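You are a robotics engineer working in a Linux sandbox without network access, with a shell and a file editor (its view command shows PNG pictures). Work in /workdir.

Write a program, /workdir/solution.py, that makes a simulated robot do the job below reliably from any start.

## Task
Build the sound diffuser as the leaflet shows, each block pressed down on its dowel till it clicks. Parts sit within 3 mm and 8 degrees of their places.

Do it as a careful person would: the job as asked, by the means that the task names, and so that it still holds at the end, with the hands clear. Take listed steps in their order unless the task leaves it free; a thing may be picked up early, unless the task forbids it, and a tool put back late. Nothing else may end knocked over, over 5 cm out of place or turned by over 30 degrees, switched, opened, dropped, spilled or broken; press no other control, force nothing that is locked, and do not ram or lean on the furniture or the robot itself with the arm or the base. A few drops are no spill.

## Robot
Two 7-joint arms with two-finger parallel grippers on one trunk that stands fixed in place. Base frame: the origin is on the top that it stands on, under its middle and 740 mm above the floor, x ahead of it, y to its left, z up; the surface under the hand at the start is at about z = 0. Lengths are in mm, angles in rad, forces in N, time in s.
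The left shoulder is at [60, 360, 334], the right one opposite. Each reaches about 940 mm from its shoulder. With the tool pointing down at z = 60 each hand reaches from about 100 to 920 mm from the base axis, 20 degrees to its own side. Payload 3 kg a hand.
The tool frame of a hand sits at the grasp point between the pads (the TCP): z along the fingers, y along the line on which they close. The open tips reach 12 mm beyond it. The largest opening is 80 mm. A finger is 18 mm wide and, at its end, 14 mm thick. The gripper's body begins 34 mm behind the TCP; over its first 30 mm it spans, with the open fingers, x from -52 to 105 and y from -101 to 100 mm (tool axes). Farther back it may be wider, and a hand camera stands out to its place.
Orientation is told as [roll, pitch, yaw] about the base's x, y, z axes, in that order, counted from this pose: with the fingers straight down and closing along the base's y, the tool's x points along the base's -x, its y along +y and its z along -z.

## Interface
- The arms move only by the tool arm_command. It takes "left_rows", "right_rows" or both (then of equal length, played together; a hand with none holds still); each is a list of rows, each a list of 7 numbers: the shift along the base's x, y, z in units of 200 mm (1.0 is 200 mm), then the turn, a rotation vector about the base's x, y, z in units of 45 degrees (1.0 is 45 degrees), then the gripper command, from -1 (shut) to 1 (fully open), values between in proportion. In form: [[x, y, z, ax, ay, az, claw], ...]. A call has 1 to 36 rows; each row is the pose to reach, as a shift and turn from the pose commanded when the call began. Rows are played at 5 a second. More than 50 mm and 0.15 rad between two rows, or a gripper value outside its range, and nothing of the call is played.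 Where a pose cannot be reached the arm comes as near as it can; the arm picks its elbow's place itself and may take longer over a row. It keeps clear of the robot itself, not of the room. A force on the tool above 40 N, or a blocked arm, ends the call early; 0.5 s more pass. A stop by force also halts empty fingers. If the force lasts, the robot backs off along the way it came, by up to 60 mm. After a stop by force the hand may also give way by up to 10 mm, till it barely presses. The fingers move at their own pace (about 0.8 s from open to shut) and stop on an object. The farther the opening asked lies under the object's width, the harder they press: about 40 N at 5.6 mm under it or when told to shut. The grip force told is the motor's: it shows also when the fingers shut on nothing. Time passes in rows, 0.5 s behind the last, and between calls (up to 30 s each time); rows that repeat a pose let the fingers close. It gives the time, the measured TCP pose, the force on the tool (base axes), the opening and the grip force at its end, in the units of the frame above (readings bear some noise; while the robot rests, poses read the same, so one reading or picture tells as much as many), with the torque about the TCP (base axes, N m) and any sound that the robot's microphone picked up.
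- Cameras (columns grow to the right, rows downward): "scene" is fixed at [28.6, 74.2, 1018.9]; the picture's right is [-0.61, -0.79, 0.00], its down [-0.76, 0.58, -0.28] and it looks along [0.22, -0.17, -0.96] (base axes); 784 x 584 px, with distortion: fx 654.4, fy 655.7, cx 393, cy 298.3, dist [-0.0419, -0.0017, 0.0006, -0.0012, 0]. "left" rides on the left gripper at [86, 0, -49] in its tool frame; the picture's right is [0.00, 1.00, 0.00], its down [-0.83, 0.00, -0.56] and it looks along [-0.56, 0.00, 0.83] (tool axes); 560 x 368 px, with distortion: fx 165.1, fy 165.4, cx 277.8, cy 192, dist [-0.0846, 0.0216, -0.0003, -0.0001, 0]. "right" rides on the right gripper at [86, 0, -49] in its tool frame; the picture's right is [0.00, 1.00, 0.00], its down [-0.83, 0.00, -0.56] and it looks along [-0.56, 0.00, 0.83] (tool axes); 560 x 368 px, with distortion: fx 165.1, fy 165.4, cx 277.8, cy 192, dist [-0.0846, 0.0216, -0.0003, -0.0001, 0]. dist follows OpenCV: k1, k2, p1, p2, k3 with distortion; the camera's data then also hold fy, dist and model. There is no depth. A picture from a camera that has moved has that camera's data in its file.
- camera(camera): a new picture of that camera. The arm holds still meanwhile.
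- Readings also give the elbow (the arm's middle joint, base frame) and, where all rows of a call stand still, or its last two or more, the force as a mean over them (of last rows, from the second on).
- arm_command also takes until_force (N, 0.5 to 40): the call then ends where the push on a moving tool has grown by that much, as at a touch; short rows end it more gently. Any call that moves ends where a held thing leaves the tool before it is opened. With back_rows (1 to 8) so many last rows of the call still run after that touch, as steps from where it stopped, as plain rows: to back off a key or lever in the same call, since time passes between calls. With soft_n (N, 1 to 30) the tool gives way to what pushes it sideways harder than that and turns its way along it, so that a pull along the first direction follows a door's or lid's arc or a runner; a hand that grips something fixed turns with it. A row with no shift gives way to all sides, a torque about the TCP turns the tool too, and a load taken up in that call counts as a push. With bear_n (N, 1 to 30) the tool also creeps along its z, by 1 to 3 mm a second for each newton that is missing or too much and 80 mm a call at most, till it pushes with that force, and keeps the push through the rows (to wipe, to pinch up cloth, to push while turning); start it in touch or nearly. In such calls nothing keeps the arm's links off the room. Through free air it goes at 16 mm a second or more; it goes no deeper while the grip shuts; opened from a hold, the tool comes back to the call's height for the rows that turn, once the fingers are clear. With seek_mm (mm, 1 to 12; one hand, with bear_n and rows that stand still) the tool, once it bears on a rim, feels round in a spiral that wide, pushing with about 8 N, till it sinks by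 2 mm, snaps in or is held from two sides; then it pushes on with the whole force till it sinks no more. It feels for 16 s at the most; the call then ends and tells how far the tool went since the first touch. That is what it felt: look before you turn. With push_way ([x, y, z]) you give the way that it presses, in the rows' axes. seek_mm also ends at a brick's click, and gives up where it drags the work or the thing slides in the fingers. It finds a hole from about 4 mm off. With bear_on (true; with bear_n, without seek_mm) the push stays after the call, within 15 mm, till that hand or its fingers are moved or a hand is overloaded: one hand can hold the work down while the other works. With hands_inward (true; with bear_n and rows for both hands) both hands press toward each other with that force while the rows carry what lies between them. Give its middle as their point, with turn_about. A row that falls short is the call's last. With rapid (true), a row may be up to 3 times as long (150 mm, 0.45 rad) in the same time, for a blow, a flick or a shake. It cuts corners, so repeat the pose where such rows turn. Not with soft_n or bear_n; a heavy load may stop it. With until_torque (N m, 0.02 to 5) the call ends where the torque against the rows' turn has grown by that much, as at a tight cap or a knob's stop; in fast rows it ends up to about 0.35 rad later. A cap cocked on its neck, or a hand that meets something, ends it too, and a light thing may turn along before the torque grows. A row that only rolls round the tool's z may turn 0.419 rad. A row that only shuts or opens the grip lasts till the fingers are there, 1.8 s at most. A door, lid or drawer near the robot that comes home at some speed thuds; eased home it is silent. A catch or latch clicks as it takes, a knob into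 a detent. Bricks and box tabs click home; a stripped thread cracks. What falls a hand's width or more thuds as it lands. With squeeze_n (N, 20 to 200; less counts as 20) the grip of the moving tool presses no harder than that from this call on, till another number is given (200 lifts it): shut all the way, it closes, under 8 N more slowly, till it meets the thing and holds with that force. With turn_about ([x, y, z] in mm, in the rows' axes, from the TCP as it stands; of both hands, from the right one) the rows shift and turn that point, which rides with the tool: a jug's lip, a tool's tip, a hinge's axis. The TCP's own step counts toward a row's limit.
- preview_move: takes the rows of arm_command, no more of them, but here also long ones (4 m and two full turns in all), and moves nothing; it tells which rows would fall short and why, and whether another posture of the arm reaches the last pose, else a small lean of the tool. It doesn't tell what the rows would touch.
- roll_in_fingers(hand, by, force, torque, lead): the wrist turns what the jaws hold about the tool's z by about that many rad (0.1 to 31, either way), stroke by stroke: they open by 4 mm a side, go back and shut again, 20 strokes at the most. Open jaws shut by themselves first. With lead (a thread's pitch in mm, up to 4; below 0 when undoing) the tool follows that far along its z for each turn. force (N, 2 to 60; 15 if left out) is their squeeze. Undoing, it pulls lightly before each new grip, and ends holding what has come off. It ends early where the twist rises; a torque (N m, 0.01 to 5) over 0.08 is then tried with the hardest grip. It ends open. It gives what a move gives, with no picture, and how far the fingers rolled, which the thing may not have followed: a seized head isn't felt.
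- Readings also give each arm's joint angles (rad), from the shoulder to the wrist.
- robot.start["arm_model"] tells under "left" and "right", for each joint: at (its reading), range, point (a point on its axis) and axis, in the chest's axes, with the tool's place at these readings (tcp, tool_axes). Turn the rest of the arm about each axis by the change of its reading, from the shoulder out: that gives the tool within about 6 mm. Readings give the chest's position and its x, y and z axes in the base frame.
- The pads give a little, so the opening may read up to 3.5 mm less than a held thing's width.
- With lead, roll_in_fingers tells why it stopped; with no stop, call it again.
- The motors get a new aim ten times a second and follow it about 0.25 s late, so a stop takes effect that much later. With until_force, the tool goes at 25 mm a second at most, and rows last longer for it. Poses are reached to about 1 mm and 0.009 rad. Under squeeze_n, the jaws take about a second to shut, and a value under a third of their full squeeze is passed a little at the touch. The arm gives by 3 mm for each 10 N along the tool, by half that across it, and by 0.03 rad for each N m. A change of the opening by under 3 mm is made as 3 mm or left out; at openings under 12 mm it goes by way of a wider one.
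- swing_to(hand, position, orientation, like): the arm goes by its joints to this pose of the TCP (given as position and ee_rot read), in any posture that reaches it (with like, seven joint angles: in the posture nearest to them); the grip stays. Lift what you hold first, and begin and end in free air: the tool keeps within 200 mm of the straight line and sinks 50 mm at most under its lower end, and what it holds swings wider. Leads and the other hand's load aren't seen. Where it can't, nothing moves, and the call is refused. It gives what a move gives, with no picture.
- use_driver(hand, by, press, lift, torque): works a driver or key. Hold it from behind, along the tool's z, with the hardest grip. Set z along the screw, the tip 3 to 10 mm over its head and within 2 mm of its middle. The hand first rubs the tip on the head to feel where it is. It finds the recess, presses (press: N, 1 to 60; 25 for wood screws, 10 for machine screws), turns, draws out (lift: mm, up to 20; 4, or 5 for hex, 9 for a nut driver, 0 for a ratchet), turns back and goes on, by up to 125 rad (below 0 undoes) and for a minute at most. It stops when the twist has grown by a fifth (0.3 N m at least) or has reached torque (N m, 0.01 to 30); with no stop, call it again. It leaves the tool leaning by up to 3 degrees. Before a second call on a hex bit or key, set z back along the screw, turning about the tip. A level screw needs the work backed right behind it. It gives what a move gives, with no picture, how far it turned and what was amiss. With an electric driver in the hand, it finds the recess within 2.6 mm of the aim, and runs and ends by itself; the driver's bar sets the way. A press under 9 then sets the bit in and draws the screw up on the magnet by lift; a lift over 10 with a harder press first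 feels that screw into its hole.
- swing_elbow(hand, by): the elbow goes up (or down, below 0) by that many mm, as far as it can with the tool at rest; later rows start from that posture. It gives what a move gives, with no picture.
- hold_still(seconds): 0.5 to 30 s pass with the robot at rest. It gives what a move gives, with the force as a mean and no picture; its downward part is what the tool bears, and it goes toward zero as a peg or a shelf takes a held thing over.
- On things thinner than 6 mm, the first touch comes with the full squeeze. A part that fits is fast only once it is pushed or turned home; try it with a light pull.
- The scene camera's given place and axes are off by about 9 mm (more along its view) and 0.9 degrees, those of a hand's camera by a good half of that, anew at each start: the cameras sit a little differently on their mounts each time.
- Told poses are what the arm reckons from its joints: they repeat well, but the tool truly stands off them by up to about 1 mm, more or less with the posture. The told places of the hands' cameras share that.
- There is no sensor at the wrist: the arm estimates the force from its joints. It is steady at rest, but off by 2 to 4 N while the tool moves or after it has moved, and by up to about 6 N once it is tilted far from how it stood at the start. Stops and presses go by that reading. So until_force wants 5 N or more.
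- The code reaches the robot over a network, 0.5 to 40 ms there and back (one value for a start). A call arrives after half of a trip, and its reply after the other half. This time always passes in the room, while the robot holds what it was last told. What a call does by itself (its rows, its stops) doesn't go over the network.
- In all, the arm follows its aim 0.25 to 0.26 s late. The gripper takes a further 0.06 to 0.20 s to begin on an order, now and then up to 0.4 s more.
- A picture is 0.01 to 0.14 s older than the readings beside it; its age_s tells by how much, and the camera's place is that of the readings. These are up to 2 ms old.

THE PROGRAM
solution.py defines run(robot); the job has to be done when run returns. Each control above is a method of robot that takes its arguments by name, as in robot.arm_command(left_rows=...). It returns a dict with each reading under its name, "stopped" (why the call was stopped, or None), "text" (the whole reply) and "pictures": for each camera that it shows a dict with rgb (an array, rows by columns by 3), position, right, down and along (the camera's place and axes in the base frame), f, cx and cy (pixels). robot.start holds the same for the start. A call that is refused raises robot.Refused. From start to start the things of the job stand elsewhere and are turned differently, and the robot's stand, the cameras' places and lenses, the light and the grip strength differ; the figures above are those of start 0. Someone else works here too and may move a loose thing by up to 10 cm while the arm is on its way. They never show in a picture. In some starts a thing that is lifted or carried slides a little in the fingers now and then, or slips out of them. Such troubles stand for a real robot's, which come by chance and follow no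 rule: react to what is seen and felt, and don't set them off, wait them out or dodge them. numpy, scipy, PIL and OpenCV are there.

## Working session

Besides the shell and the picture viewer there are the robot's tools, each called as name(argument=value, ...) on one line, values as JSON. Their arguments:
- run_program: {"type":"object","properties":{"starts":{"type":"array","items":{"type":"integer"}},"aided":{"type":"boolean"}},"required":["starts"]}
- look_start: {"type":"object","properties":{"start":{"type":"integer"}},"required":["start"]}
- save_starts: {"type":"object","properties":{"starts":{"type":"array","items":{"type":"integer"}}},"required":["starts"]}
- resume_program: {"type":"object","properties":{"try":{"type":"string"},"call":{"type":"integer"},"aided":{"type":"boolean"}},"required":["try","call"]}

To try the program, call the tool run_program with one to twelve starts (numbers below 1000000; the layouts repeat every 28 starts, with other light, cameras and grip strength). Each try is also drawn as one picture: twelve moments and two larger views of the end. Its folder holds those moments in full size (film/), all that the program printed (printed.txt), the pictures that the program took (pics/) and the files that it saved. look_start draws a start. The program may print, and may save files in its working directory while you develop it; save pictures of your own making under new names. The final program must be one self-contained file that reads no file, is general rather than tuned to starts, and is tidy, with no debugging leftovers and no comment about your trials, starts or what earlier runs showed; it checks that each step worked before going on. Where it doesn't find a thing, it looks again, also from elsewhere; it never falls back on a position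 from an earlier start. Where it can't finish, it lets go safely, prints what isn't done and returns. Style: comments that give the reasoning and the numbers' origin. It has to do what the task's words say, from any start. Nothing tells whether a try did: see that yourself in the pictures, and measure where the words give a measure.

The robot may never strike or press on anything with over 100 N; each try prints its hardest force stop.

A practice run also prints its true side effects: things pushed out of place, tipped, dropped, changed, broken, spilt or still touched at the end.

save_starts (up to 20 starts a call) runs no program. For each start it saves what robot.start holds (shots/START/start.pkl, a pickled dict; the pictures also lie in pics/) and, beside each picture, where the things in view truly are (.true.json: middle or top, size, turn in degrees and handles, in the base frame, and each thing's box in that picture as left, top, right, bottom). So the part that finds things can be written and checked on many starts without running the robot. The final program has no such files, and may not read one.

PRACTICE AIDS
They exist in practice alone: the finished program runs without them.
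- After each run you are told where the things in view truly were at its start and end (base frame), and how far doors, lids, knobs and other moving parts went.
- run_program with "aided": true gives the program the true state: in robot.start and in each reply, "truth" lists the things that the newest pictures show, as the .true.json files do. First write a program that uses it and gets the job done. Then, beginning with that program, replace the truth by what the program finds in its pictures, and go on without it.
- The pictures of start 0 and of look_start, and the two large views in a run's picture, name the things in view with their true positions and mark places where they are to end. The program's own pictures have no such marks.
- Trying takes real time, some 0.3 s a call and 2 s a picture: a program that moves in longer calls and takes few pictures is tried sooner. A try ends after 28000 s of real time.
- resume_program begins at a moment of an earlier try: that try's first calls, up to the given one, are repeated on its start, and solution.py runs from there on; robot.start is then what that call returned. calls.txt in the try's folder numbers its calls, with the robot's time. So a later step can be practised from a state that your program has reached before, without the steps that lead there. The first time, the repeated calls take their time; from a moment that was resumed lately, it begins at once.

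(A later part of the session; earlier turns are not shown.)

run_program(starts=[0,1,13,21,22,25,19,11,3,4,6,7], aided=true)

```text
start 0: the program ran to its end; ended at 1203 s after 667 calls; force stops 2, the hardest at 40 N; side effects: none; picture: runs/019_start0/film.png
truly, at the start (base frame, mm): diffuser backboard middle [256.0, -71.0, 17.0], turned -92.0 degrees; pale wooden block middle [137.0, 233.0, 13.0], turned 128.0 degrees; pale wooden block middle [210.0, -250.0, 17.0], turned -87.0 degrees; pale wooden block middle [212.0, 146.0, 17.0], turned -82.0 degrees; pale wooden block middle [210.0, -325.0, 17.0], turned -88.0 degrees; honey wooden block middle [210.0, -400.0, 29.0], turned -89.0 degrees; honey wooden block middle [130.0, 98.0, 19.0], turned -147.0 degrees; honey wooden block middle [285.0, -250.0, 29.0], turned -86.0 degrees; honey wooden block middle [285.0, 270.0, 29.0], turned -92.0 degrees; honey wooden block middle [285.0, 195.0, 29.0], turned -92.0 degrees; red wooden block middle [285.0, -325.0, 42.0], turned -86.0 degrees; red wooden block middle [285.0, 120.0, 42.0], turned -93.0 degrees; red wooden block middle [285.0, -400.0, 42.0], turned -89.0 degrees; red wooden block middle [360.0, -250.0, 42.0], turned -88.0 degrees; dark wooden block middle [360.0, 270.0, 54.0], turned -94.0 degrees; dark wooden block middle [360.0, -325.0, 54.0], turned -87.0 degrees
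truly, at the end (base frame, mm): diffuser backboard middle [253.0, -71.0, 17.0], turned -91.0 degrees; pale wooden block middle [319.0, -72.0, 33.0], turned 89.0 degrees; pale wooden block middle [279.0, -150.0, 33.0], turned -91.0 degrees; pale wooden block middle [243.0, 7.0, 33.0], turned -92.0 degrees; pale wooden block middle [202.0, -70.0, 33.0], turned -91.0 degrees; honey wooden block middle [202.0, -109.0, 45.0], turned -1.0 degrees; honey wooden block middle [203.0, -31.0, 45.0], turned -1.0 degrees; honey wooden block middle [318.0, -150.0, 45.0], turned -91.0 degrees; honey wooden block middle [321.0, 6.0, 45.0], turned -1.0 degrees; honey wooden block middle [280.0, -72.0, 45.0], turned -91.0 degrees; red wooden block middle [240.0, -149.0, 58.0], turned -91.0 degrees; red wooden block middle [282.0, 6.0, 58.0], turned -91.0 degrees; red wooden block middle [242.0, -32.0, 58.0], turned -2.0 degrees; red wooden block middle [319.0, -111.0, 58.0], turned -91.0 degrees; dark wooden block middle [204.0, 8.0, 70.0], turned -91.0 degrees; dark wooden block middle [280.0, -111.0, 70.0], turned -91.0 degrees
the right hand stopped on its way (stopped in row 3 (right hand): the held thing left the tool; the commanded pose is now the measured one); looking again
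the left hand stopped on its way (out of reach); looking again
Done: every block has clicked onto its dowel.

start 1: the program ran to its end; ended at 1190 s after 593 calls; force stops 1, the hardest at 40 N; side effects: none; picture: runs/019_start1/film.png
truly, at the start (base frame, mm): diffuser backboard middle [274.0, -73.0, 17.0], turned -87.0 degrees; pale wooden block middle [210.0, -250.0, 17.0], turned -87.0 degrees; pale wooden block middle [210.0, -325.0, 17.0], turned -88.0 degrees; honey wooden block middle [210.0, -400.0, 29.0], turned -89.0 degrees; honey wooden block middle [285.0, -250.0, 29.0], turned -86.0 degrees; honey wooden block middle [285.0, 270.0, 29.0], turned -92.0 degrees; honey wooden block middle [285.0, 195.0, 29.0], turned -92.0 degrees; red wooden block middle [285.0, -325.0, 42.0], turned -86.0 degrees; red wooden block middle [285.0, 120.0, 42.0], turned -93.0 degrees; red wooden block middle [285.0, -400.0, 42.0], turned -89.0 degrees; red wooden block middle [360.0, -250.0, 42.0], turned -88.0 degrees; dark wooden block middle [360.0, 270.0, 54.0], turned -94.0 degrees; dark wooden block middle [360.0, -325.0, 54.0], turned -87.0 degrees; dark wooden block middle [360.0, 195.0, 54.0], turned -90.0 degrees; dark wooden block middle [360.0, 120.0, 54.0], turned -93.0 degrees; dark wooden block middle [360.0, -400.0, 54.0], turned -86.0 degrees
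truly, at the end (base frame, mm): diffuser backboard middle [274.0, -74.0, 17.0], turned -87.0 degrees; pale wooden block middle [224.0, -77.0, 33.0], turned 3.0 degrees; pale wooden block middle [306.0, -150.0, 33.0], turned -87.0 degrees; pale wooden block middle [258.0, 4.0, 33.0], turned 94.0 degrees; pale wooden block middle [340.0, -70.0, 33.0], turned -87.0 degrees; honey wooden block middle [226.0, -116.0, 45.0], turned 3.0 degrees; honey wooden block middle [221.0, -38.0, 45.0], turned 3.0 degrees; honey wooden block middle [345.0, -147.0, 45.0], turned -87.0 degrees; honey wooden block middle [336.0, 8.0, 45.0], turned 3.0 degrees; honey wooden block middle [301.0, -72.0, 45.0], turned -87.0 degrees; red wooden block middle [267.0, -152.0, 58.0], turned 3.0 degrees; red wooden block middle [297.0, 6.0, 58.0], turned -87.0 degrees; red wooden block middle [260.0, -35.0, 58.0], turned -176.0 degrees; red wooden block middle [343.0, -108.0, 58.0], turned -87.0 degrees; dark wooden block middle [219.0, 1.0, 70.0], turned -87.0 degrees; dark wooden block middle [304.0, -111.0, 70.0], turned -87.0 degrees
a pale block is no longer where it was; looking again
Done: every block has clicked onto its dowel.

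start 13: the program ran to its end; ended at 1280 s after 610 calls; force stops 0; side effects: none; picture: runs/019_start13/film.png
truly, at the start (base frame, mm): diffuser backboard middle [258.0, 27.0, 17.0], turned -90.0 degrees; pale wooden block middle [228.0, 359.0, 17.0], turned -90.0 degrees; pale wooden block middle [210.0, -150.0, 17.0], turned -87.0 degrees; pale wooden block middle [214.0, 271.0, 17.0], turned 67.0 degrees; pale wooden block middle [210.0, -225.0, 17.0], turned -88.0 degrees; honey wooden block middle [210.0, -300.0, 29.0], turned -89.0 degrees; honey wooden block middle [47.0, 186.0, 19.0], turned 59.0 degrees; honey wooden block middle [285.0, -150.0, 29.0], turned -86.0 degrees; honey wooden block middle [285.0, 370.0, 29.0], turned -92.0 degrees; honey wooden block middle [285.0, 295.0, 29.0], turned -92.0 degrees; red wooden block middle [285.0, -225.0, 42.0], turned -86.0 degrees; red wooden block middle [285.0, 220.0, 42.0], turned -93.0 degrees; red wooden block middle [285.0, -300.0, 42.0], turned -89.0 degrees; red wooden block middle [360.0, -150.0, 42.0], turned -88.0 degrees; dark wooden block middle [360.0, 370.0, 54.0], turned -94.0 degrees; dark wooden block middle [360.0, -225.0, 54.0], turned -87.0 degrees
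truly, at the end (base frame, mm): diffuser backboard middle [261.0, 29.0, 17.0], turned -90.0 degrees; pale wooden block middle [327.0, 30.0, 33.0], turned -90.0 degrees; pale wooden block middle [289.0, -48.0, 33.0], turned -90.0 degrees; pale wooden block middle [249.0, 107.0, 33.0], turned 0.0 degrees; pale wooden block middle [210.0, 29.0, 33.0], turned -179.0 degrees; honey wooden block middle [328.0, -48.0, 45.0], turned -89.0 degrees; honey wooden block middle [211.0, -10.0, 45.0], turned 0.0 degrees; honey wooden block middle [288.0, 30.0, 45.0], turned -89.0 degrees; honey wooden block middle [327.0, 108.0, 45.0], turned -90.0 degrees; honey wooden block middle [210.0, 68.0, 45.0], turned 0.0 degrees; red wooden block middle [288.0, 108.0, 58.0], turned -89.0 degrees; red wooden block middle [250.0, -49.0, 58.0], turned -179.0 degrees; red wooden block middle [249.0, 68.0, 58.0], turned -89.0 degrees; red wooden block middle [328.0, -9.0, 58.0], turned -90.0 degrees; dark wooden block middle [249.0, 29.0, 70.0], turned -90.0 degrees; dark wooden block middle [289.0, -9.0, 70.0], turned -89.0 degrees
a pale block is no longer where it was; looking again
a pale block is no longer where it was; looking again
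Done: every block has clicked onto its dowel.

start 21: the program ran to its end; ended at 1159 s after 624 calls; force stops 3, the hardest at 40 N; side effects: none; picture: runs/019_start21/film.png
truly, at the start (base frame, mm): diffuser backboard middle [274.0, 35.0, 17.0], turned -90.0 degrees; pale wooden block middle [237.0, 367.0, 17.0], turned -90.0 degrees; pale wooden block middle [210.0, -150.0, 17.0], turned -87.0 degrees; pale wooden block middle [236.0, 292.0, 17.0], turned -94.0 degrees; pale wooden block middle [210.0, -225.0, 17.0], turned -88.0 degrees; honey wooden block middle [210.0, -300.0, 29.0], turned -89.0 degrees; honey wooden block middle [141.0, 225.0, 19.0], turned -81.0 degrees; honey wooden block middle [285.0, -150.0, 29.0], turned -86.0 degrees; honey wooden block middle [312.0, 366.0, 29.0], turned -92.0 degrees; honey wooden block middle [311.0, 291.0, 29.0], turned -92.0 degrees; red wooden block middle [285.0, -225.0, 42.0], turned -86.0 degrees; red wooden block middle [311.0, 216.0, 42.0], turned -94.0 degrees; red wooden block middle [285.0, -300.0, 42.0], turned -89.0 degrees; red wooden block middle [360.0, -150.0, 42.0], turned -88.0 degrees; dark wooden block middle [387.0, 366.0, 54.0], turned -94.0 degrees; dark wooden block middle [360.0, -225.0, 54.0], turned -87.0 degrees
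truly, at the end (base frame, mm): diffuser backboard middle [271.0, 42.0, 17.0], turned -92.0 degrees; pale wooden block middle [337.0, 40.0, 33.0], turned -92.0 degrees; pale wooden block middle [296.0, -37.0, 33.0], turned -91.0 degrees; pale wooden block middle [261.0, 120.0, 33.0], turned 178.0 degrees; pale wooden block middle [220.0, 44.0, 33.0], turned -92.0 degrees; honey wooden block middle [335.0, -38.0, 45.0], turned -92.0 degrees; honey wooden block middle [219.0, 5.0, 45.0], turned -1.0 degrees; honey wooden block middle [298.0, 41.0, 45.0], turned -91.0 degrees; honey wooden block middle [221.0, 83.0, 45.0], turned 89.0 degrees; honey wooden block middle [339.0, 118.0, 45.0], turned -92.0 degrees; red wooden block middle [257.0, -35.0, 58.0], turned -91.0 degrees; red wooden block middle [300.0, 119.0, 58.0], turned -92.0 degrees; red wooden block middle [260.0, 82.0, 58.0], turned -91.0 degrees; red wooden block middle [336.0, 1.0, 58.0], turned -92.0 degrees; dark wooden block middle [259.0, 43.0, 70.0], turned 179.0 degrees; dark wooden block middle [218.0, -34.0, 70.0], turned -91.0 degrees
the right hand stopped on its way (out of reach); looking again
the right hand stopped on its way (stopped in row 8 (right hand): the held thing left the tool; the commanded pose is now the measured one); looking again
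the left hand stopped on its way (stopped in row 4 (left hand): the held thing left the tool; the commanded pose is now the measured one); looking again
Done: every block has clicked onto its dowel.

start 22: the program ran to its end; ended at 150 s after 95 calls; force stops 0; side effects: none; picture: runs/019_start22/film.png
truly, at the start (base frame, mm): diffuser backboard middle [265.0, 130.0, 17.0], turned -86.0 degrees; pale wooden block middle [216.0, 409.0, 17.0], turned -137.0 degrees; pale wooden block middle [210.0, -50.0, 17.0], turned -87.0 degrees; pale wooden block middle [235.0, 316.0, 17.0], turned -46.0 degrees; pale wooden block middle [210.0, -125.0, 17.0], turned -88.0 degrees; honey wooden block middle [210.0, -200.0, 29.0], turned -89.0 degrees; honey wooden block middle [285.0, -50.0, 29.0], turned -86.0 degrees; honey wooden block middle [300.0, 472.0, 29.0], turned -89.0 degrees; honey wooden block middle [303.0, 397.0, 29.0], turned -90.0 degrees; red wooden block middle [285.0, -125.0, 42.0], turned -86.0 degrees; red wooden block middle [305.0, 322.0, 42.0], turned -91.0 degrees; red wooden block middle [285.0, -200.0, 42.0], turned -89.0 degrees; red wooden block middle [360.0, -50.0, 42.0], turned -88.0 degrees; dark wooden block middle [375.0, 475.0, 54.0], turned -92.0 degrees; dark wooden block middle [360.0, -125.0, 54.0], turned -87.0 degrees; dark wooden block middle [378.0, 400.0, 54.0], turned -88.0 degrees
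truly, at the end (base frame, mm): diffuser backboard middle [265.0, 130.0, 17.0], turned -86.0 degrees; pale wooden block middle [216.0, 409.0, 17.0], turned -137.0 degrees; pale wooden block middle [210.0, -50.0, 17.0], turned -87.0 degrees; pale wooden block middle [235.0, 316.0, 17.0], turned -46.0 degrees; pale wooden block middle [210.0, -125.0, 17.0], turned -88.0 degrees; honey wooden block middle [210.0, -200.0, 29.0], turned -89.0 degrees; honey wooden block middle [120.0, 466.0, 19.0], turned -137.0 degrees; honey wooden block middle [285.0, -50.0, 29.0], turned -86.0 degrees; honey wooden block middle [300.0, 472.0, 29.0], turned -89.0 degrees; honey wooden block middle [303.0, 397.0, 29.0], turned -90.0 degrees; red wooden block middle [285.0, -125.0, 42.0], turned -86.0 degrees; red wooden block middle [305.0, 322.0, 42.0], turned -91.0 degrees; red wooden block middle [285.0, -200.0, 42.0], turned -89.0 degrees; red wooden block middle [360.0, -50.0, 42.0], turned -88.0 degrees; dark wooden block middle [375.0, 475.0, 54.0], turned -92.0 degrees; dark wooden block middle [360.0, -125.0, 54.0], turned -87.0 degrees
Stopping: the backboard was not found.
Not done: no block is on the board.

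start 25: the program ran to its end; ended at 472 s after 236 calls; force stops 0; side effects: none; picture: runs/019_start25/film.png
truly, at the start (base frame, mm): diffuser backboard middle [256.0, -58.0, 17.0], turned -94.0 degrees; pale wooden block middle [224.0, 222.0, 17.0], turned -60.0 degrees; pale wooden block middle [210.0, -250.0, 17.0], turned -87.0 degrees; pale wooden block middle [210.0, -325.0, 17.0], turned -88.0 degrees; honey wooden block middle [210.0, -400.0, 29.0], turned -89.0 degrees; honey wooden block middle [285.0, -250.0, 29.0], turned -86.0 degrees; honey wooden block middle [291.0, 274.0, 29.0], turned -91.0 degrees; honey wooden block middle [291.0, 199.0, 29.0], turned -92.0 degrees; red wooden block middle [285.0, -325.0, 42.0], turned -86.0 degrees; red wooden block middle [291.0, 124.0, 42.0], turned -93.0 degrees; red wooden block middle [285.0, -400.0, 42.0], turned -89.0 degrees; red wooden block middle [360.0, -250.0, 42.0], turned -88.0 degrees; dark wooden block middle [366.0, 274.0, 54.0], turned -94.0 degrees; dark wooden block middle [360.0, -325.0, 54.0], turned -87.0 degrees; dark wooden block middle [366.0, 199.0, 54.0], turned -90.0 degrees; dark wooden block middle [366.0, 124.0, 54.0], turned -93.0 degrees
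truly, at the end (base frame, mm): diffuser backboard middle [252.0, -58.0, 17.0], turned -93.0 degrees; pale wooden block middle [244.0, 21.0, 33.0], turned -2.0 degrees; pale wooden block middle [275.0, -137.0, 33.0], turned -93.0 degrees; pale wooden block middle [201.0, -56.0, 33.0], turned -3.0 degrees; pale wooden block middle [318.0, -61.0, 33.0], turned -93.0 degrees; honey wooden block middle [210.0, -400.0, 29.0], turned -89.0 degrees; honey wooden block middle [682.0, 190.0, 25.0], turned -8.0 degrees; honey wooden block middle [285.0, -250.0, 29.0], turned -86.0 degrees; honey wooden block middle [291.0, 274.0, 29.0], turned -91.0 degrees; honey wooden block middle [291.0, 199.0, 29.0], turned -92.0 degrees; red wooden block middle [463.0, 149.0, 38.0], turned 60.0 degrees; red wooden block middle [285.0, -400.0, 42.0], turned -89.0 degrees; red wooden block middle [360.0, -250.0, 42.0], turned -88.0 degrees; dark wooden block middle [366.0, 274.0, 54.0], turned -94.0 degrees; dark wooden block middle [360.0, -325.0, 54.0], turned -87.0 degrees; dark wooden block middle [366.0, 199.0, 54.0], turned -90.0 degrees
the left hand stopped on its way (stopped in row 32 (left hand): the arm was blocked (hand on something outside); the commanded pose is now the measured one); looking again
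the left hand stopped on its way (stopped in row 4 (left hand): the arm was blocked (hand on something outside); the commanded pose is now the measured one); looking again
the left hand stopped on its way (stopped in row 4 (left hand): the arm was blocked (hand on something outside); the commanded pose is now the measured one); looking again
the left hand stopped on its way (stopped in row 4 (left hand): the arm was blocked (hand on something outside); the commanded pose is now the measured one); looking again
the left hand stopped on its way (stopped in row 4 (left hand): the arm was blocked (hand on something outside); the commanded pose is now the measured one); looking again
the left hand stopped on its way (stopped in row 4 (left hand): the arm was blocked (hand on something outside); the commanded pose is now the measured one); looking again
the left hand stopped on its way (stopped in row 4 (left hand): the arm was blocked (hand on something outside); the commanded pose is now the measured one); looking again
the left hand stopped on its way (stopped in row 4 (left hand): the arm was blocked (hand on something outside); the commanded pose is now the measured one); looking again
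Stopping: the honey blocks could not all be put on.
the left hand stopped on its way (stopped in row 4 (left hand): the arm was blocked (hand on something outside); the commanded pose is now the measured one)
the left hand stopped on its way (stopped in row 4 (left hand): the arm was blocked (hand on something outside); the commanded pose is now the measured one)
Not done: honey block in row 1, column 1, dark block in row 1, column 2, red block in row 1, column 4, honey block in row 1, column 5, red block in row 2, column 1, honey block in row 2, column 3, dark block in row 2, column 4, red block in row 3, column 2, dark block in row 3, column 3, red block in row 3, column 5, dark block in row 4, column 1, honey block in row 4, column 2, honey block in row 4, column 4, dark block in row 4, column 5

start 19: the program ran to its end; ended at 1240 s after 664 calls; force stops 2, the hardest at 40 N; side effects: none; picture: runs/019_start19/film.png
truly, at the start (base frame, mm): diffuser backboard middle [252.0, -17.0, 17.0], turned -95.0 degrees; pale wooden block middle [210.0, 320.0, 17.0], turned -90.0 degrees; pale wooden block middle [210.0, -200.0, 17.0], turned -87.0 degrees; pale wooden block middle [120.0, 214.0, 13.0], turned -150.0 degrees; pale wooden block middle [210.0, -275.0, 17.0], turned -88.0 degrees; honey wooden block middle [210.0, -350.0, 29.0], turned -89.0 degrees; honey wooden block middle [93.0, 142.0, 19.0], turned -92.0 degrees; honey wooden block middle [285.0, -200.0, 29.0], turned -86.0 degrees; honey wooden block middle [285.0, 320.0, 29.0], turned -92.0 degrees; honey wooden block middle [285.0, 245.0, 29.0], turned -92.0 degrees; red wooden block middle [285.0, -275.0, 42.0], turned -86.0 degrees; red wooden block middle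 [285.0, 170.0, 42.0], turned -93.0 degrees; red wooden block middle [285.0, -350.0, 42.0], turned -89.0 degrees; red wooden block middle [360.0, -200.0, 42.0], turned -88.0 degrees; dark wooden block middle [360.0, 320.0, 54.0], turned -94.0 degrees; dark wooden block middle [360.0, -275.0, 54.0], turned -87.0 degrees
truly, at the end (base frame, mm): diffuser backboard middle [246.0, -17.0, 17.0], turned -94.0 degrees; pale wooden block middle [312.0, -22.0, 33.0], turned -93.0 degrees; pale wooden block middle [268.0, -97.0, 33.0], turned -93.0 degrees; pale wooden block middle [195.0, -14.0, 33.0], turned 177.0 degrees; pale wooden block middle [239.0, 61.0, 33.0], turned -4.0 degrees; honey wooden block middle [273.0, -19.0, 45.0], turned -4.0 degrees; honey wooden block middle [192.0, -53.0, 45.0], turned -3.0 degrees; honey wooden block middle [307.0, -99.0, 45.0], turned -93.0 degrees; honey wooden block middle [317.0, 56.0, 45.0], turned 177.0 degrees; honey wooden block middle [197.0, 25.0, 45.0], turned -93.0 degrees; red wooden block middle [229.0, -94.0, 58.0], turned -3.0 degrees; red wooden block middle [236.0, 22.0, 58.0], turned -93.0 degrees; red wooden block middle [278.0, 59.0, 58.0], turned 176.0 degrees; red wooden block middle [309.0, -60.0, 58.0], turned -94.0 degrees; dark wooden block middle [200.0, 64.0, 70.0], turned -94.0 degrees; dark wooden block middle [234.0, -17.0, 70.0], turned -94.0 degrees
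a red block is no longer where it was; looking again
Done: every block has clicked onto its dowel.

start 11: the program ran to its end; ended at 1372 s after 710 calls; force stops 2, the hardest at 40 N; side effects: none; picture: runs/019_start11/film.png
truly, at the start (base frame, mm): diffuser backboard middle [242.0, 30.0, 17.0], turned -95.0 degrees; pale wooden block middle [207.0, 300.0, 17.0], turned -50.0 degrees; pale wooden block middle [210.0, -150.0, 17.0], turned -87.0 degrees; pale wooden block middle [36.0, 203.0, 13.0], turned 163.0 degrees; pale wooden block middle [210.0, -225.0, 17.0], turned -88.0 degrees; honey wooden block middle [210.0, -300.0, 29.0], turned -89.0 degrees; honey wooden block middle [224.0, 208.0, 23.0], turned -2.0 degrees; honey wooden block middle [285.0, -150.0, 29.0], turned -86.0 degrees; honey wooden block middle [285.0, 370.0, 29.0], turned -92.0 degrees; honey wooden block middle [285.0, 295.0, 29.0], turned -92.0 degrees; red wooden block middle [285.0, -225.0, 42.0], turned -86.0 degrees; red wooden block middle [285.0, 220.0, 42.0], turned -93.0 degrees; red wooden block middle [285.0, -300.0, 42.0], turned -89.0 degrees; red wooden block middle [360.0, -150.0, 42.0], turned -88.0 degrees; dark wooden block middle [360.0, 370.0, 54.0], turned -94.0 degrees; dark wooden block middle [360.0, -225.0, 54.0], turned -87.0 degrees
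truly, at the end (base frame, mm): diffuser backboard middle [236.0, 33.0, 17.0], turned -95.0 degrees; pale wooden block middle [185.0, 37.0, 33.0], turned -95.0 degrees; pale wooden block middle [256.0, -47.0, 33.0], turned -95.0 degrees; pale wooden block middle [230.0, 111.0, 33.0], turned 85.0 degrees; pale wooden block middle [301.0, 27.0, 33.0], turned -95.0 degrees; honey wooden block middle [295.0, -51.0, 45.0], turned -95.0 degrees; honey wooden block middle [182.0, -2.0, 45.0], turned 85.0 degrees; honey wooden block middle [188.0, 76.0, 45.0], turned -94.0 degrees; honey wooden block middle [263.0, 30.0, 45.0], turned -94.0 degrees; honey wooden block middle [308.0, 105.0, 45.0], turned -4.0 degrees; red wooden block middle [227.0, 73.0, 58.0], turned -95.0 degrees; red wooden block middle [217.0, -44.0, 58.0], turned 175.0 degrees; red wooden block middle [269.0, 108.0, 58.0], turned -5.0 degrees; red wooden block middle [298.0, -12.0, 58.0], turned -95.0 degrees; dark wooden block middle [224.0, 34.0, 70.0], turned 175.0 degrees; dark wooden block middle [259.0, -8.0, 70.0], turned -95.0 degrees
a pale block is no longer where it was; looking again
the hand met something on its way down to a pale block; looking again
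a pale block has slid too far in the fingers to be pressed; looking again
no pale block can be taken; looking again
no pale block can be taken; looking again
the right hand stopped on its way (stopped in row 8 (right hand): the held thing left the tool; the commanded pose is now the measured one); looking again
it found no way there; nothing moved; looking again
Done: every block has clicked onto its dowel.

start 3: the program ran to its end; ended at 1191 s after 630 calls; force stops 1, the hardest at 40 N; side effects: none; picture: runs/019_start3/film.png
truly, at the start (base frame, mm): diffuser backboard middle [269.0, -75.0, 17.0], turned -87.0 degrees; pale wooden block middle [210.0, 270.0, 17.0], turned -90.0 degrees; pale wooden block middle [210.0, -250.0, 17.0], turned -87.0 degrees; pale wooden block middle [225.0, 183.0, 17.0], turned 177.0 degrees; pale wooden block middle [210.0, -325.0, 17.0], turned -88.0 degrees; honey wooden block middle [210.0, -400.0, 29.0], turned -89.0 degrees; honey wooden block middle [46.0, 146.0, 19.0], turned 69.0 degrees; honey wooden block middle [285.0, -250.0, 29.0], turned -86.0 degrees; honey wooden block middle [285.0, 270.0, 29.0], turned -92.0 degrees; honey wooden block middle [285.0, 195.0, 29.0], turned -92.0 degrees; red wooden block middle [285.0, -325.0, 42.0], turned -86.0 degrees; red wooden block middle [285.0, 120.0, 42.0], turned -93.0 degrees; red wooden block middle [285.0, -400.0, 42.0], turned -89.0 degrees; red wooden block middle [360.0, -250.0, 42.0], turned -88.0 degrees; dark wooden block middle [360.0, 270.0, 54.0], turned -94.0 degrees; dark wooden block middle [360.0, -325.0, 54.0], turned -87.0 degrees
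truly, at the end (base frame, mm): diffuser backboard middle [266.0, -74.0, 17.0], turned -87.0 degrees; pale wooden block middle [250.0, 3.0, 33.0], turned -177.0 degrees; pale wooden block middle [297.0, -151.0, 33.0], turned -87.0 degrees; pale wooden block middle [332.0, -71.0, 33.0], turned -177.0 degrees; pale wooden block middle [215.0, -77.0, 33.0], turned -87.0 degrees; honey wooden block middle [213.0, -38.0, 45.0], turned -87.0 degrees; honey wooden block middle [217.0, -116.0, 45.0], turned 3.0 degrees; honey wooden block middle [336.0, -149.0, 45.0], turned -87.0 degrees; honey wooden block middle [328.0, 7.0, 45.0], turned -177.0 degrees; honey wooden block middle [293.0, -73.0, 45.0], turned -87.0 degrees; red wooden block middle [252.0, -36.0, 58.0], turned 3.0 degrees; red wooden block middle [289.0, 5.0, 58.0], turned -87.0 degrees; red wooden block middle [258.0, -153.0, 58.0], turned 93.0 degrees; red wooden block middle [334.0, -110.0, 58.0], turned -87.0 degrees; dark wooden block middle [219.0, -155.0, 70.0], turned -87.0 degrees; dark wooden block middle [254.0, -75.0, 70.0], turned -87.0 degrees
the left hand stopped on its way (out of reach); looking again
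Done: every block has clicked onto its dowel.

start 4: the program ran to its end; ended at 1386 s after 743 calls; force stops 0; side effects: none; picture: runs/019_start4/film.png
truly, at the start (base frame, mm): diffuser backboard middle [277.0, -76.0, 17.0], turned -89.0 degrees; pale wooden block middle [213.0, 204.0, 17.0], turned -163.0 degrees; pale wooden block middle [210.0, -250.0, 17.0], turned -87.0 degrees; pale wooden block middle [116.0, 196.0, 13.0], turned 28.0 degrees; pale wooden block middle [210.0, -325.0, 17.0], turned -88.0 degrees; honey wooden block middle [210.0, -400.0, 29.0], turned -89.0 degrees; honey wooden block middle [285.0, -250.0, 29.0], turned -86.0 degrees; honey wooden block middle [289.0, 271.0, 29.0], turned -90.0 degrees; honey wooden block middle [291.0, 196.0, 29.0], turned -90.0 degrees; red wooden block middle [285.0, -325.0, 42.0], turned -86.0 degrees; red wooden block middle [294.0, 121.0, 42.0], turned -92.0 degrees; red wooden block middle [285.0, -400.0, 42.0], turned -89.0 degrees; red wooden block middle [360.0, -250.0, 42.0], turned -88.0 degrees; dark wooden block middle [364.0, 274.0, 54.0], turned -92.0 degrees; dark wooden block middle [360.0, -325.0, 54.0], turned -87.0 degrees; dark wooden block middle [366.0, 199.0, 54.0], turned -88.0 degrees
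truly, at the end (base frame, mm): diffuser backboard middle [270.0, -73.0, 17.0], turned -89.0 degrees; pale wooden block middle [256.0, 4.0, 33.0], turned 91.0 degrees; pale wooden block middle [299.0, -151.0, 33.0], turned -88.0 degrees; pale wooden block middle [219.0, -75.0, 33.0], turned 2.0 degrees; pale wooden block middle [336.0, -72.0, 33.0], turned 1.0 degrees; honey wooden block middle [218.0, -36.0, 45.0], turned -89.0 degrees; honey wooden block middle [338.0, -150.0, 45.0], turned -89.0 degrees; honey wooden block middle [334.0, 6.0, 45.0], turned -179.0 degrees; honey wooden block middle [297.0, -73.0, 45.0], turned -179.0 degrees; red wooden block middle [260.0, -152.0, 58.0], turned 1.0 degrees; red wooden block middle [295.0, 5.0, 58.0], turned -89.0 degrees; red wooden block middle [257.0, -35.0, 58.0], turned -179.0 degrees; red wooden block middle [337.0, -111.0, 58.0], turned -88.0 degrees; dark wooden block middle [217.0, 3.0, 70.0], turned -88.0 degrees; dark wooden block middle [298.0, -112.0, 70.0], turned -88.0 degrees; dark wooden block middle [335.0, -33.0, 70.0], turned -88.0 degrees
the left hand stopped on its way (stopped in row 5 (left hand): the held thing left the tool; the commanded pose is now the measured one); looking again
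the left hand stopped on its way (stopped in row 5 (left hand): the held thing left the tool; the commanded pose is now the measured one); looking again
a pale block has slid too far in the fingers to be pressed; looking again
a honey block slipped out of the fingers; looking again
a honey block is no longer where it was; looking again
a honey block has slid too far in the fingers to be pressed; looking again
the left hand stopped on its way (out of reach); looking again
Done: every block has clicked onto its dowel.

start 6: the program ran to its end; ended at 2108 s after 1001 calls; force stops 1, the hardest at 42 N; side effects: none; picture: runs/019_start6/film.png
truly, at the start (base frame, mm): diffuser backboard middle [274.0, -78.0, 17.0], turned -88.0 degrees; pale wooden block middle [131.0, 236.0, 13.0], turned 72.0 degrees; pale wooden block middle [210.0, -250.0, 17.0], turned -87.0 degrees; pale wooden block middle [81.0, 149.0, 13.0], turned 20.0 degrees; pale wooden block middle [210.0, -325.0, 17.0], turned -88.0 degrees; honey wooden block middle [210.0, -400.0, 29.0], turned -89.0 degrees; honey wooden block middle [210.0, 120.0, 29.0], turned -94.0 degrees; honey wooden block middle [285.0, -250.0, 29.0], turned -86.0 degrees; honey wooden block middle [285.0, 270.0, 29.0], turned -92.0 degrees; honey wooden block middle [285.0, 195.0, 29.0], turned -92.0 degrees; red wooden block middle [285.0, -325.0, 42.0], turned -86.0 degrees; red wooden block middle [285.0, 120.0, 42.0], turned -93.0 degrees; red wooden block middle [285.0, -400.0, 42.0], turned -89.0 degrees; red wooden block middle [360.0, -250.0, 42.0], turned -88.0 degrees; dark wooden block middle [360.0, 270.0, 54.0], turned -94.0 degrees; dark wooden block middle [360.0, -325.0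, 54.0], turned -87.0 degrees
truly, at the end (base frame, mm): diffuser backboard middle [273.0, -78.0, 17.0], turned -89.0 degrees; pale wooden block middle [339.0, -77.0, 33.0], turned 2.0 degrees; pale wooden block middle [302.0, -156.0, 33.0], turned -89.0 degrees; pale wooden block middle [259.0, 0.0, 33.0], turned 1.0 degrees; pale wooden block middle [222.0, -79.0, 33.0], turned -89.0 degrees; honey wooden block middle [341.0, -155.0, 45.0], turned -89.0 degrees; honey wooden block middle [221.0, -40.0, 45.0], turned -89.0 degrees; honey wooden block middle [223.0, -118.0, 45.0], turned -89.0 degrees; honey wooden block middle [300.0, -78.0, 45.0], turned 91.0 degrees; honey wooden block middle [318.0, -18.0, 46.0], turned -22.0 degrees; red wooden block middle [463.0, 173.0, 38.0], turned 60.0 degrees; red wooden block middle [285.0, 120.0, 42.0], turned -93.0 degrees; red wooden block middle [464.0, 281.0, 38.0], turned 60.0 degrees; red wooden block middle [360.0, -250.0, 42.0], turned -88.0 degrees; dark wooden block middle [360.0, 270.0, 54.0], turned -94.0 degrees; dark wooden block middle [360.0, -325.0, 54.0], turned -87.0 degrees
the right hand stopped on its way (stopped in row 7 (right hand): the held thing left the tool; the commanded pose is now the measured one); looking again
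a honey block slipped out of the fingers; looking again
a honey block is no longer where it was; looking again
the hand met something on its way down to a honey block; looking again
the hand met something on its way down to a honey block; looking again
the hand met something on its way down to a honey block; looking again
a honey block is no longer where it was; looking again
a honey block is no longer where it was; looking again
a honey block is no longer where it was; looking again
a honey block is no longer where it was; looking again
the right hand stopped on its way (stopped in row 1 (right hand): the force on the tool passed its limit at 42 N (the readings are from after the stop); the commanded pose is now the measured one); looking again
a honey block found no flat place to stand; looking again
no honey block can be taken; looking again
no honey block can be taken; looking again
no honey block can be taken; looking again
no honey block can be taken; looking again
no honey block can be taken; looking again
a honey block is no longer where it was; looking again
no honey block can be taken; looking again
no honey block can be taken; looking again
Stopping: the honey blocks could not all be put on.
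Not done: honey block in row 1, column 1, dark block in row 1, column 2, red block in row 1, column 4, red block in row 2, column 1, dark block in row 2, column 4, red block in row 3, column 2, dark block in row 3, column 3, red block in row 3, column 5, dark block in row 4, column 1, dark block in row 4, column 5

start 7: the program ran to its end; ended at 1048 s after 584 calls; force stops 0; side effects: none; picture: runs/019_start7/film.png
truly, at the start (base frame, mm): diffuser backboard middle [248.0, -64.0, 17.0], turned -97.0 degrees; pale wooden block middle [53.0, 148.0, 13.0], turned 98.0 degrees; pale wooden block middle [210.0, -250.0, 17.0], turned -87.0 degrees; pale wooden block middle [210.0, 195.0, 17.0], turned -94.0 degrees; pale wooden block middle [210.0, -325.0, 17.0], turned -88.0 degrees; honey wooden block middle [210.0, -400.0, 29.0], turned -89.0 degrees; honey wooden block middle [210.0, 120.0, 29.0], turned -94.0 degrees; honey wooden block middle [285.0, -250.0, 29.0], turned -86.0 degrees; honey wooden block middle [285.0, 270.0, 29.0], turned -92.0 degrees; honey wooden block middle [285.0, 195.0, 29.0], turned -92.0 degrees; red wooden block middle [285.0, -325.0, 42.0], turned -86.0 degrees; red wooden block middle [285.0, 120.0, 42.0], turned -93.0 degrees; red wooden block middle [285.0, -400.0, 42.0], turned -89.0 degrees; red wooden block middle [360.0, -250.0, 42.0], turned -88.0 degrees; dark wooden block middle [360.0, 270.0, 54.0], turned -94.0 degrees; dark wooden block middle [360.0, -325.0, 54.0], turned -87.0 degrees
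truly, at the end (base frame, mm): diffuser backboard middle [246.0, -63.0, 17.0], turned -97.0 degrees; pale wooden block middle [196.0, -56.0, 33.0], turned -8.0 degrees; pale wooden block middle [263.0, -144.0, 33.0], turned -97.0 degrees; pale wooden block middle [244.0, 16.0, 33.0], turned -97.0 degrees; pale wooden block middle [312.0, -71.0, 33.0], turned -7.0 degrees; honey wooden block middle [191.0, -95.0, 45.0], turned 83.0 degrees; honey wooden block middle [322.0, 6.0, 45.0], turned -7.0 degrees; honey wooden block middle [302.0, -149.0, 45.0], turned -97.0 degrees; honey wooden block middle [201.0, -18.0, 45.0], turned -7.0 degrees; honey wooden block middle [273.0, -66.0, 45.0], turned -97.0 degrees; red wooden block middle [239.0, -23.0, 58.0], turned -7.0 degrees; red wooden block middle [283.0, 11.0, 58.0], turned -98.0 degrees; red wooden block middle [224.0, -139.0, 58.0], turned -7.0 degrees; red wooden block middle [307.0, -110.0, 58.0], turned -98.0 degrees; dark wooden block middle [206.0, 21.0, 70.0], turned -97.0 degrees; dark wooden block middle [268.0, -105.0, 70.0], turned -97.0 degrees
a honey block is no longer where it was; looking again
the left hand stopped on its way (stopped in row 4 (left hand): the held thing left the tool; the commanded pose is now the measured one); looking again
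Done: every block has clicked onto its dowel.
```

```bash
cd /workdir/runs; cut -c1-220 019_start22/trace.txt | head -70
```

```text
      2.5 l 9 [420.  560.  400.    0.5   0.    0. ]  err [ 0.3  -0.2  -0.5  -0.06] F [-2.2 -1.  -1.2] w 79.9  
   swing left [-2.08  0.4   0.51  1.5   0.    1.3   0.  ] [-2.03  0.39  0.44  1.5   0.03  1.3  -0.02] None
      9.8 r 14 [ 420.  -560.   400.    -0.5    0.     0. ]  err [-0.2  -0.3   0.2  -0.11] F [0.1 0.5 0.3] w 79.9  
     12.3 r 9 [ 397.23 -330.    309.25    0.      0.      0.44]  err [-0.53  0.2   0.35 -0.02] F [ 1.3 -1.7  0.2] w 79.9  
   pic 0 look_from
     15.9 r 11 [347.23   0.   339.25   0.     0.     0.44]  err [ 0.37 -0.5   0.55 -0.18] F [ 1.2 -0.9  0.1] w 79.9  
   pic 1 look_from
     18.7 r 11 [322.03 185.47 304.54   1.05   0.     0.35]  err [-0.13 -0.37 -0.14 -0.18] F [-0.5 -0.8 -0.3] w 79.9  
   pic 2 look_from
     21.5 r 7 [170.   136.18 276.81   1.57   0.     0.17]  err [-0.5   0.22  0.19  0.03] F [ 0.7 -0.8  0. ] w 79.9  
   pic 3 look_from
     24.4 r 6 [270.   144.18 186.81   1.57   0.     0.17]  err [-0.2   0.32  0.19  0.01] F [-1.3  0.   0.7] w 79.9  
   pic 4 look_from
     27.4 r 12 [248.41 154.06 186.81   2.79   0.     0.17]  err [ 0.39 -0.16  0.09  0.28] F [0.3 0.6 0.6] w 79.9  
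   pic 5 look_from
     32.8 r 24 [316. 128. 191.   0.   0.   0.]  err [ 0.    0.    0.   -0.29] F [-1.1 -0.2  0.5] w 79.9  
   pic 6 look_from
     43.2 r 21 [ 420.  -560.   400.    -0.5    0.     0. ]  err [-0.9  -0.3   0.   -0.06] F [-0.2  0.3  0.1] w 79.9  
   swing right [-2.08  0.4   0.51  1.5   0.    1.3   0.  ] [-2.02  0.39  0.44  1.5   0.03  1.31 -0.02] None
   swing left [-0.51 -0.46  0.    2.36 -0.    1.24 -0.01] [-0.52 -0.46  0.01  2.36  0.    1.24 -0.01] None
     52.9 l 9 [397.23 330.   309.25   0.     0.     0.44]  err [-0.83 -0.5  -0.05  0.28] F [-0.9  1.9 -1.9] w 79.9  
   pic 7 look_from
     55.9 l 11 [347.23   0.   339.25   0.     0.     0.44]  err [-0.43 -0.3   0.05  0.16] F [-0.3  0.5 -0.8] w 79.9  
   pic 8 look_from
     58.8 l 11 [ 322.03 -185.47  304.54   -1.05    0.      0.35]  err [-0.43  0.07 -0.34  0.09] F [-2.4  1.7 -1.8] w 79.9  
   pic 9 look_from
     60.9 l 7 [ 170.   -136.18  276.81   -1.57    0.      0.17]  err [ 0.    0.08 -0.31 -0.18] F [-2.6  0.1 -2.1] w 79.9  
   pic 10 look_from
     64.7 l 10 [268.   113.82 186.81  -1.57   0.     0.17]  err [-0.8   0.68  0.19 -0.02] F [-2.3  0.6 -1.8] w 79.9  
   pic 11 look_from
     67.8 l 12 [246.41 103.94 186.81  -2.79   0.     0.17]  err [-0.01 -0.14 -0.21 -0.17] F [-1.1 -0.4 -0.5] w 79.9  
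   pic 12 look_from
     73.2 l 24 [314. 130. 191.   0.   0.   0.]  err [-0.2 -0.2  0.  -0. ] F [-1.8 -0.8 -1.1] w 79.9  
   pic 13 look_from
     82.6 l 6 [406.18 160.   266.81   0.     0.     0.17]  err [-0.58 -0.8  -0.31 -0.21] F [ 1.4  0.5 -1.3] w 79.9  
   pic 14 look_from
     86.8 l 14 [256.79 613.84 279.25   0.87   0.     0.44]  err [-0.69 -0.34 -0.15 -0.09] F [ 0.7 -1.1 -2.2] w 79.9  
   pic 15 look_from
     90.2 l 10 [397.23 330.   309.25   0.     0.     0.44]  err [-0.53  0.8  -0.15  0.07] F [-1.4  0.3 -1.6] w 79.9  
   pic 16 look_from
     93.8 l 11 [347.23   0.   339.25   0.     0.     0.44]  err [ 0.07 -0.2  -0.25  0.19] F [-0.7 -0.2 -1.3] w 79.9  
   pic 17 look_from
     97.4 l 11 [ 322.03 -185.47  304.54   -1.05    0.      0.35]  err [-0.13 -0.63  1.06  0.26] F [-2.4 -0.1 -0.4] w 79.9  
   pic 18 look_from
     99.4 l 7 [ 170.   -136.18  276.81   -1.57    0.      0.17]  err [-0.2   0.48  0.29 -0.13] F [-0.9 -0.7 -0.8] w 79.9  
   pic 19 look_from
    103.2 l 10 [260.   115.82 186.81  -1.57   0.     0.17]  err [-1.   -0.02  0.49  0.06] F [-2.7  0.3 -0.4] w 79.9  
   pic 20 look_from
    107.0 l 15 [306. 132. 191.   0.   0.   0.]  err [ 0.4  -0.1   0.7   0.11] F [-2.8 -0.4  1. ] w 79.9  
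   pic 21 look_from
    114.6 l 9 [397.23 330.   309.25   0.     0.     0.44]  err [-0.73  0.    1.05 -0.05] F [-1.7  2.6 -0.8] w 79.9  
   pic 22 look_from
    118.2 l 11 [347.23   0.   339.25   0.     0.     0.44]  err [-0.23  0.5  -0.15 -0.13] F [-2.2  1.1 -1.8] w 79.9  
   pic 23 look_from
    121.8 l 11 [ 322.03 -185.47  304.54   -1.05    0.      0.35]  err [ 0.37 -0.23  0.36  0.16] F [-2.2  1.1 -1.5] w 79.9  
   pic 24 look_from
    124.6 l 7 [ 170.   -136.18  276.81   -1.57    0.      0.17]  err [ 0.1  -1.02 -0.71 -0.11] F [-1.2 -1.3 -2.4] w 79.9  
   pic 25 look_from
    128.1 l 9 [258.   113.82 186.81  -1.57   0.     0.17]  err [-0.4  -0.12  0.09 -0.14] F [-2.2  0.3 -2.4] w 79.9  
   pic 26 look_from
    131.4 l 12 [236.41 103.94 186.81  -2.79   0.     0.17]  err [ 0.09 -1.14 -0.01 -0.04] F [-1.1 -1.1 -0.5] w 79.9  
   pic 27 look_from
    136.9 l 24 [304. 130. 191.   0.   0.   0.]  err [-0.1  -0.4   0.    0.17] F [-0.5 -0.5 -1. ] w 79.9  
   pic 28 look_from
TROUBLE the backboard was not found
    146.5 l 15 [420.  560.  400.    0.5   0.    0. ]  err [ 0.    0.3   0.1  -0.29] F [-0.3 -0.9 -1.9] w 79.9  
   swing left [-2.08  0.4   0.51  1.5   0.    1.3   0.  ] [-2.03  0.39  0.45  1.5   0.02  1.3  -0.02] None
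```

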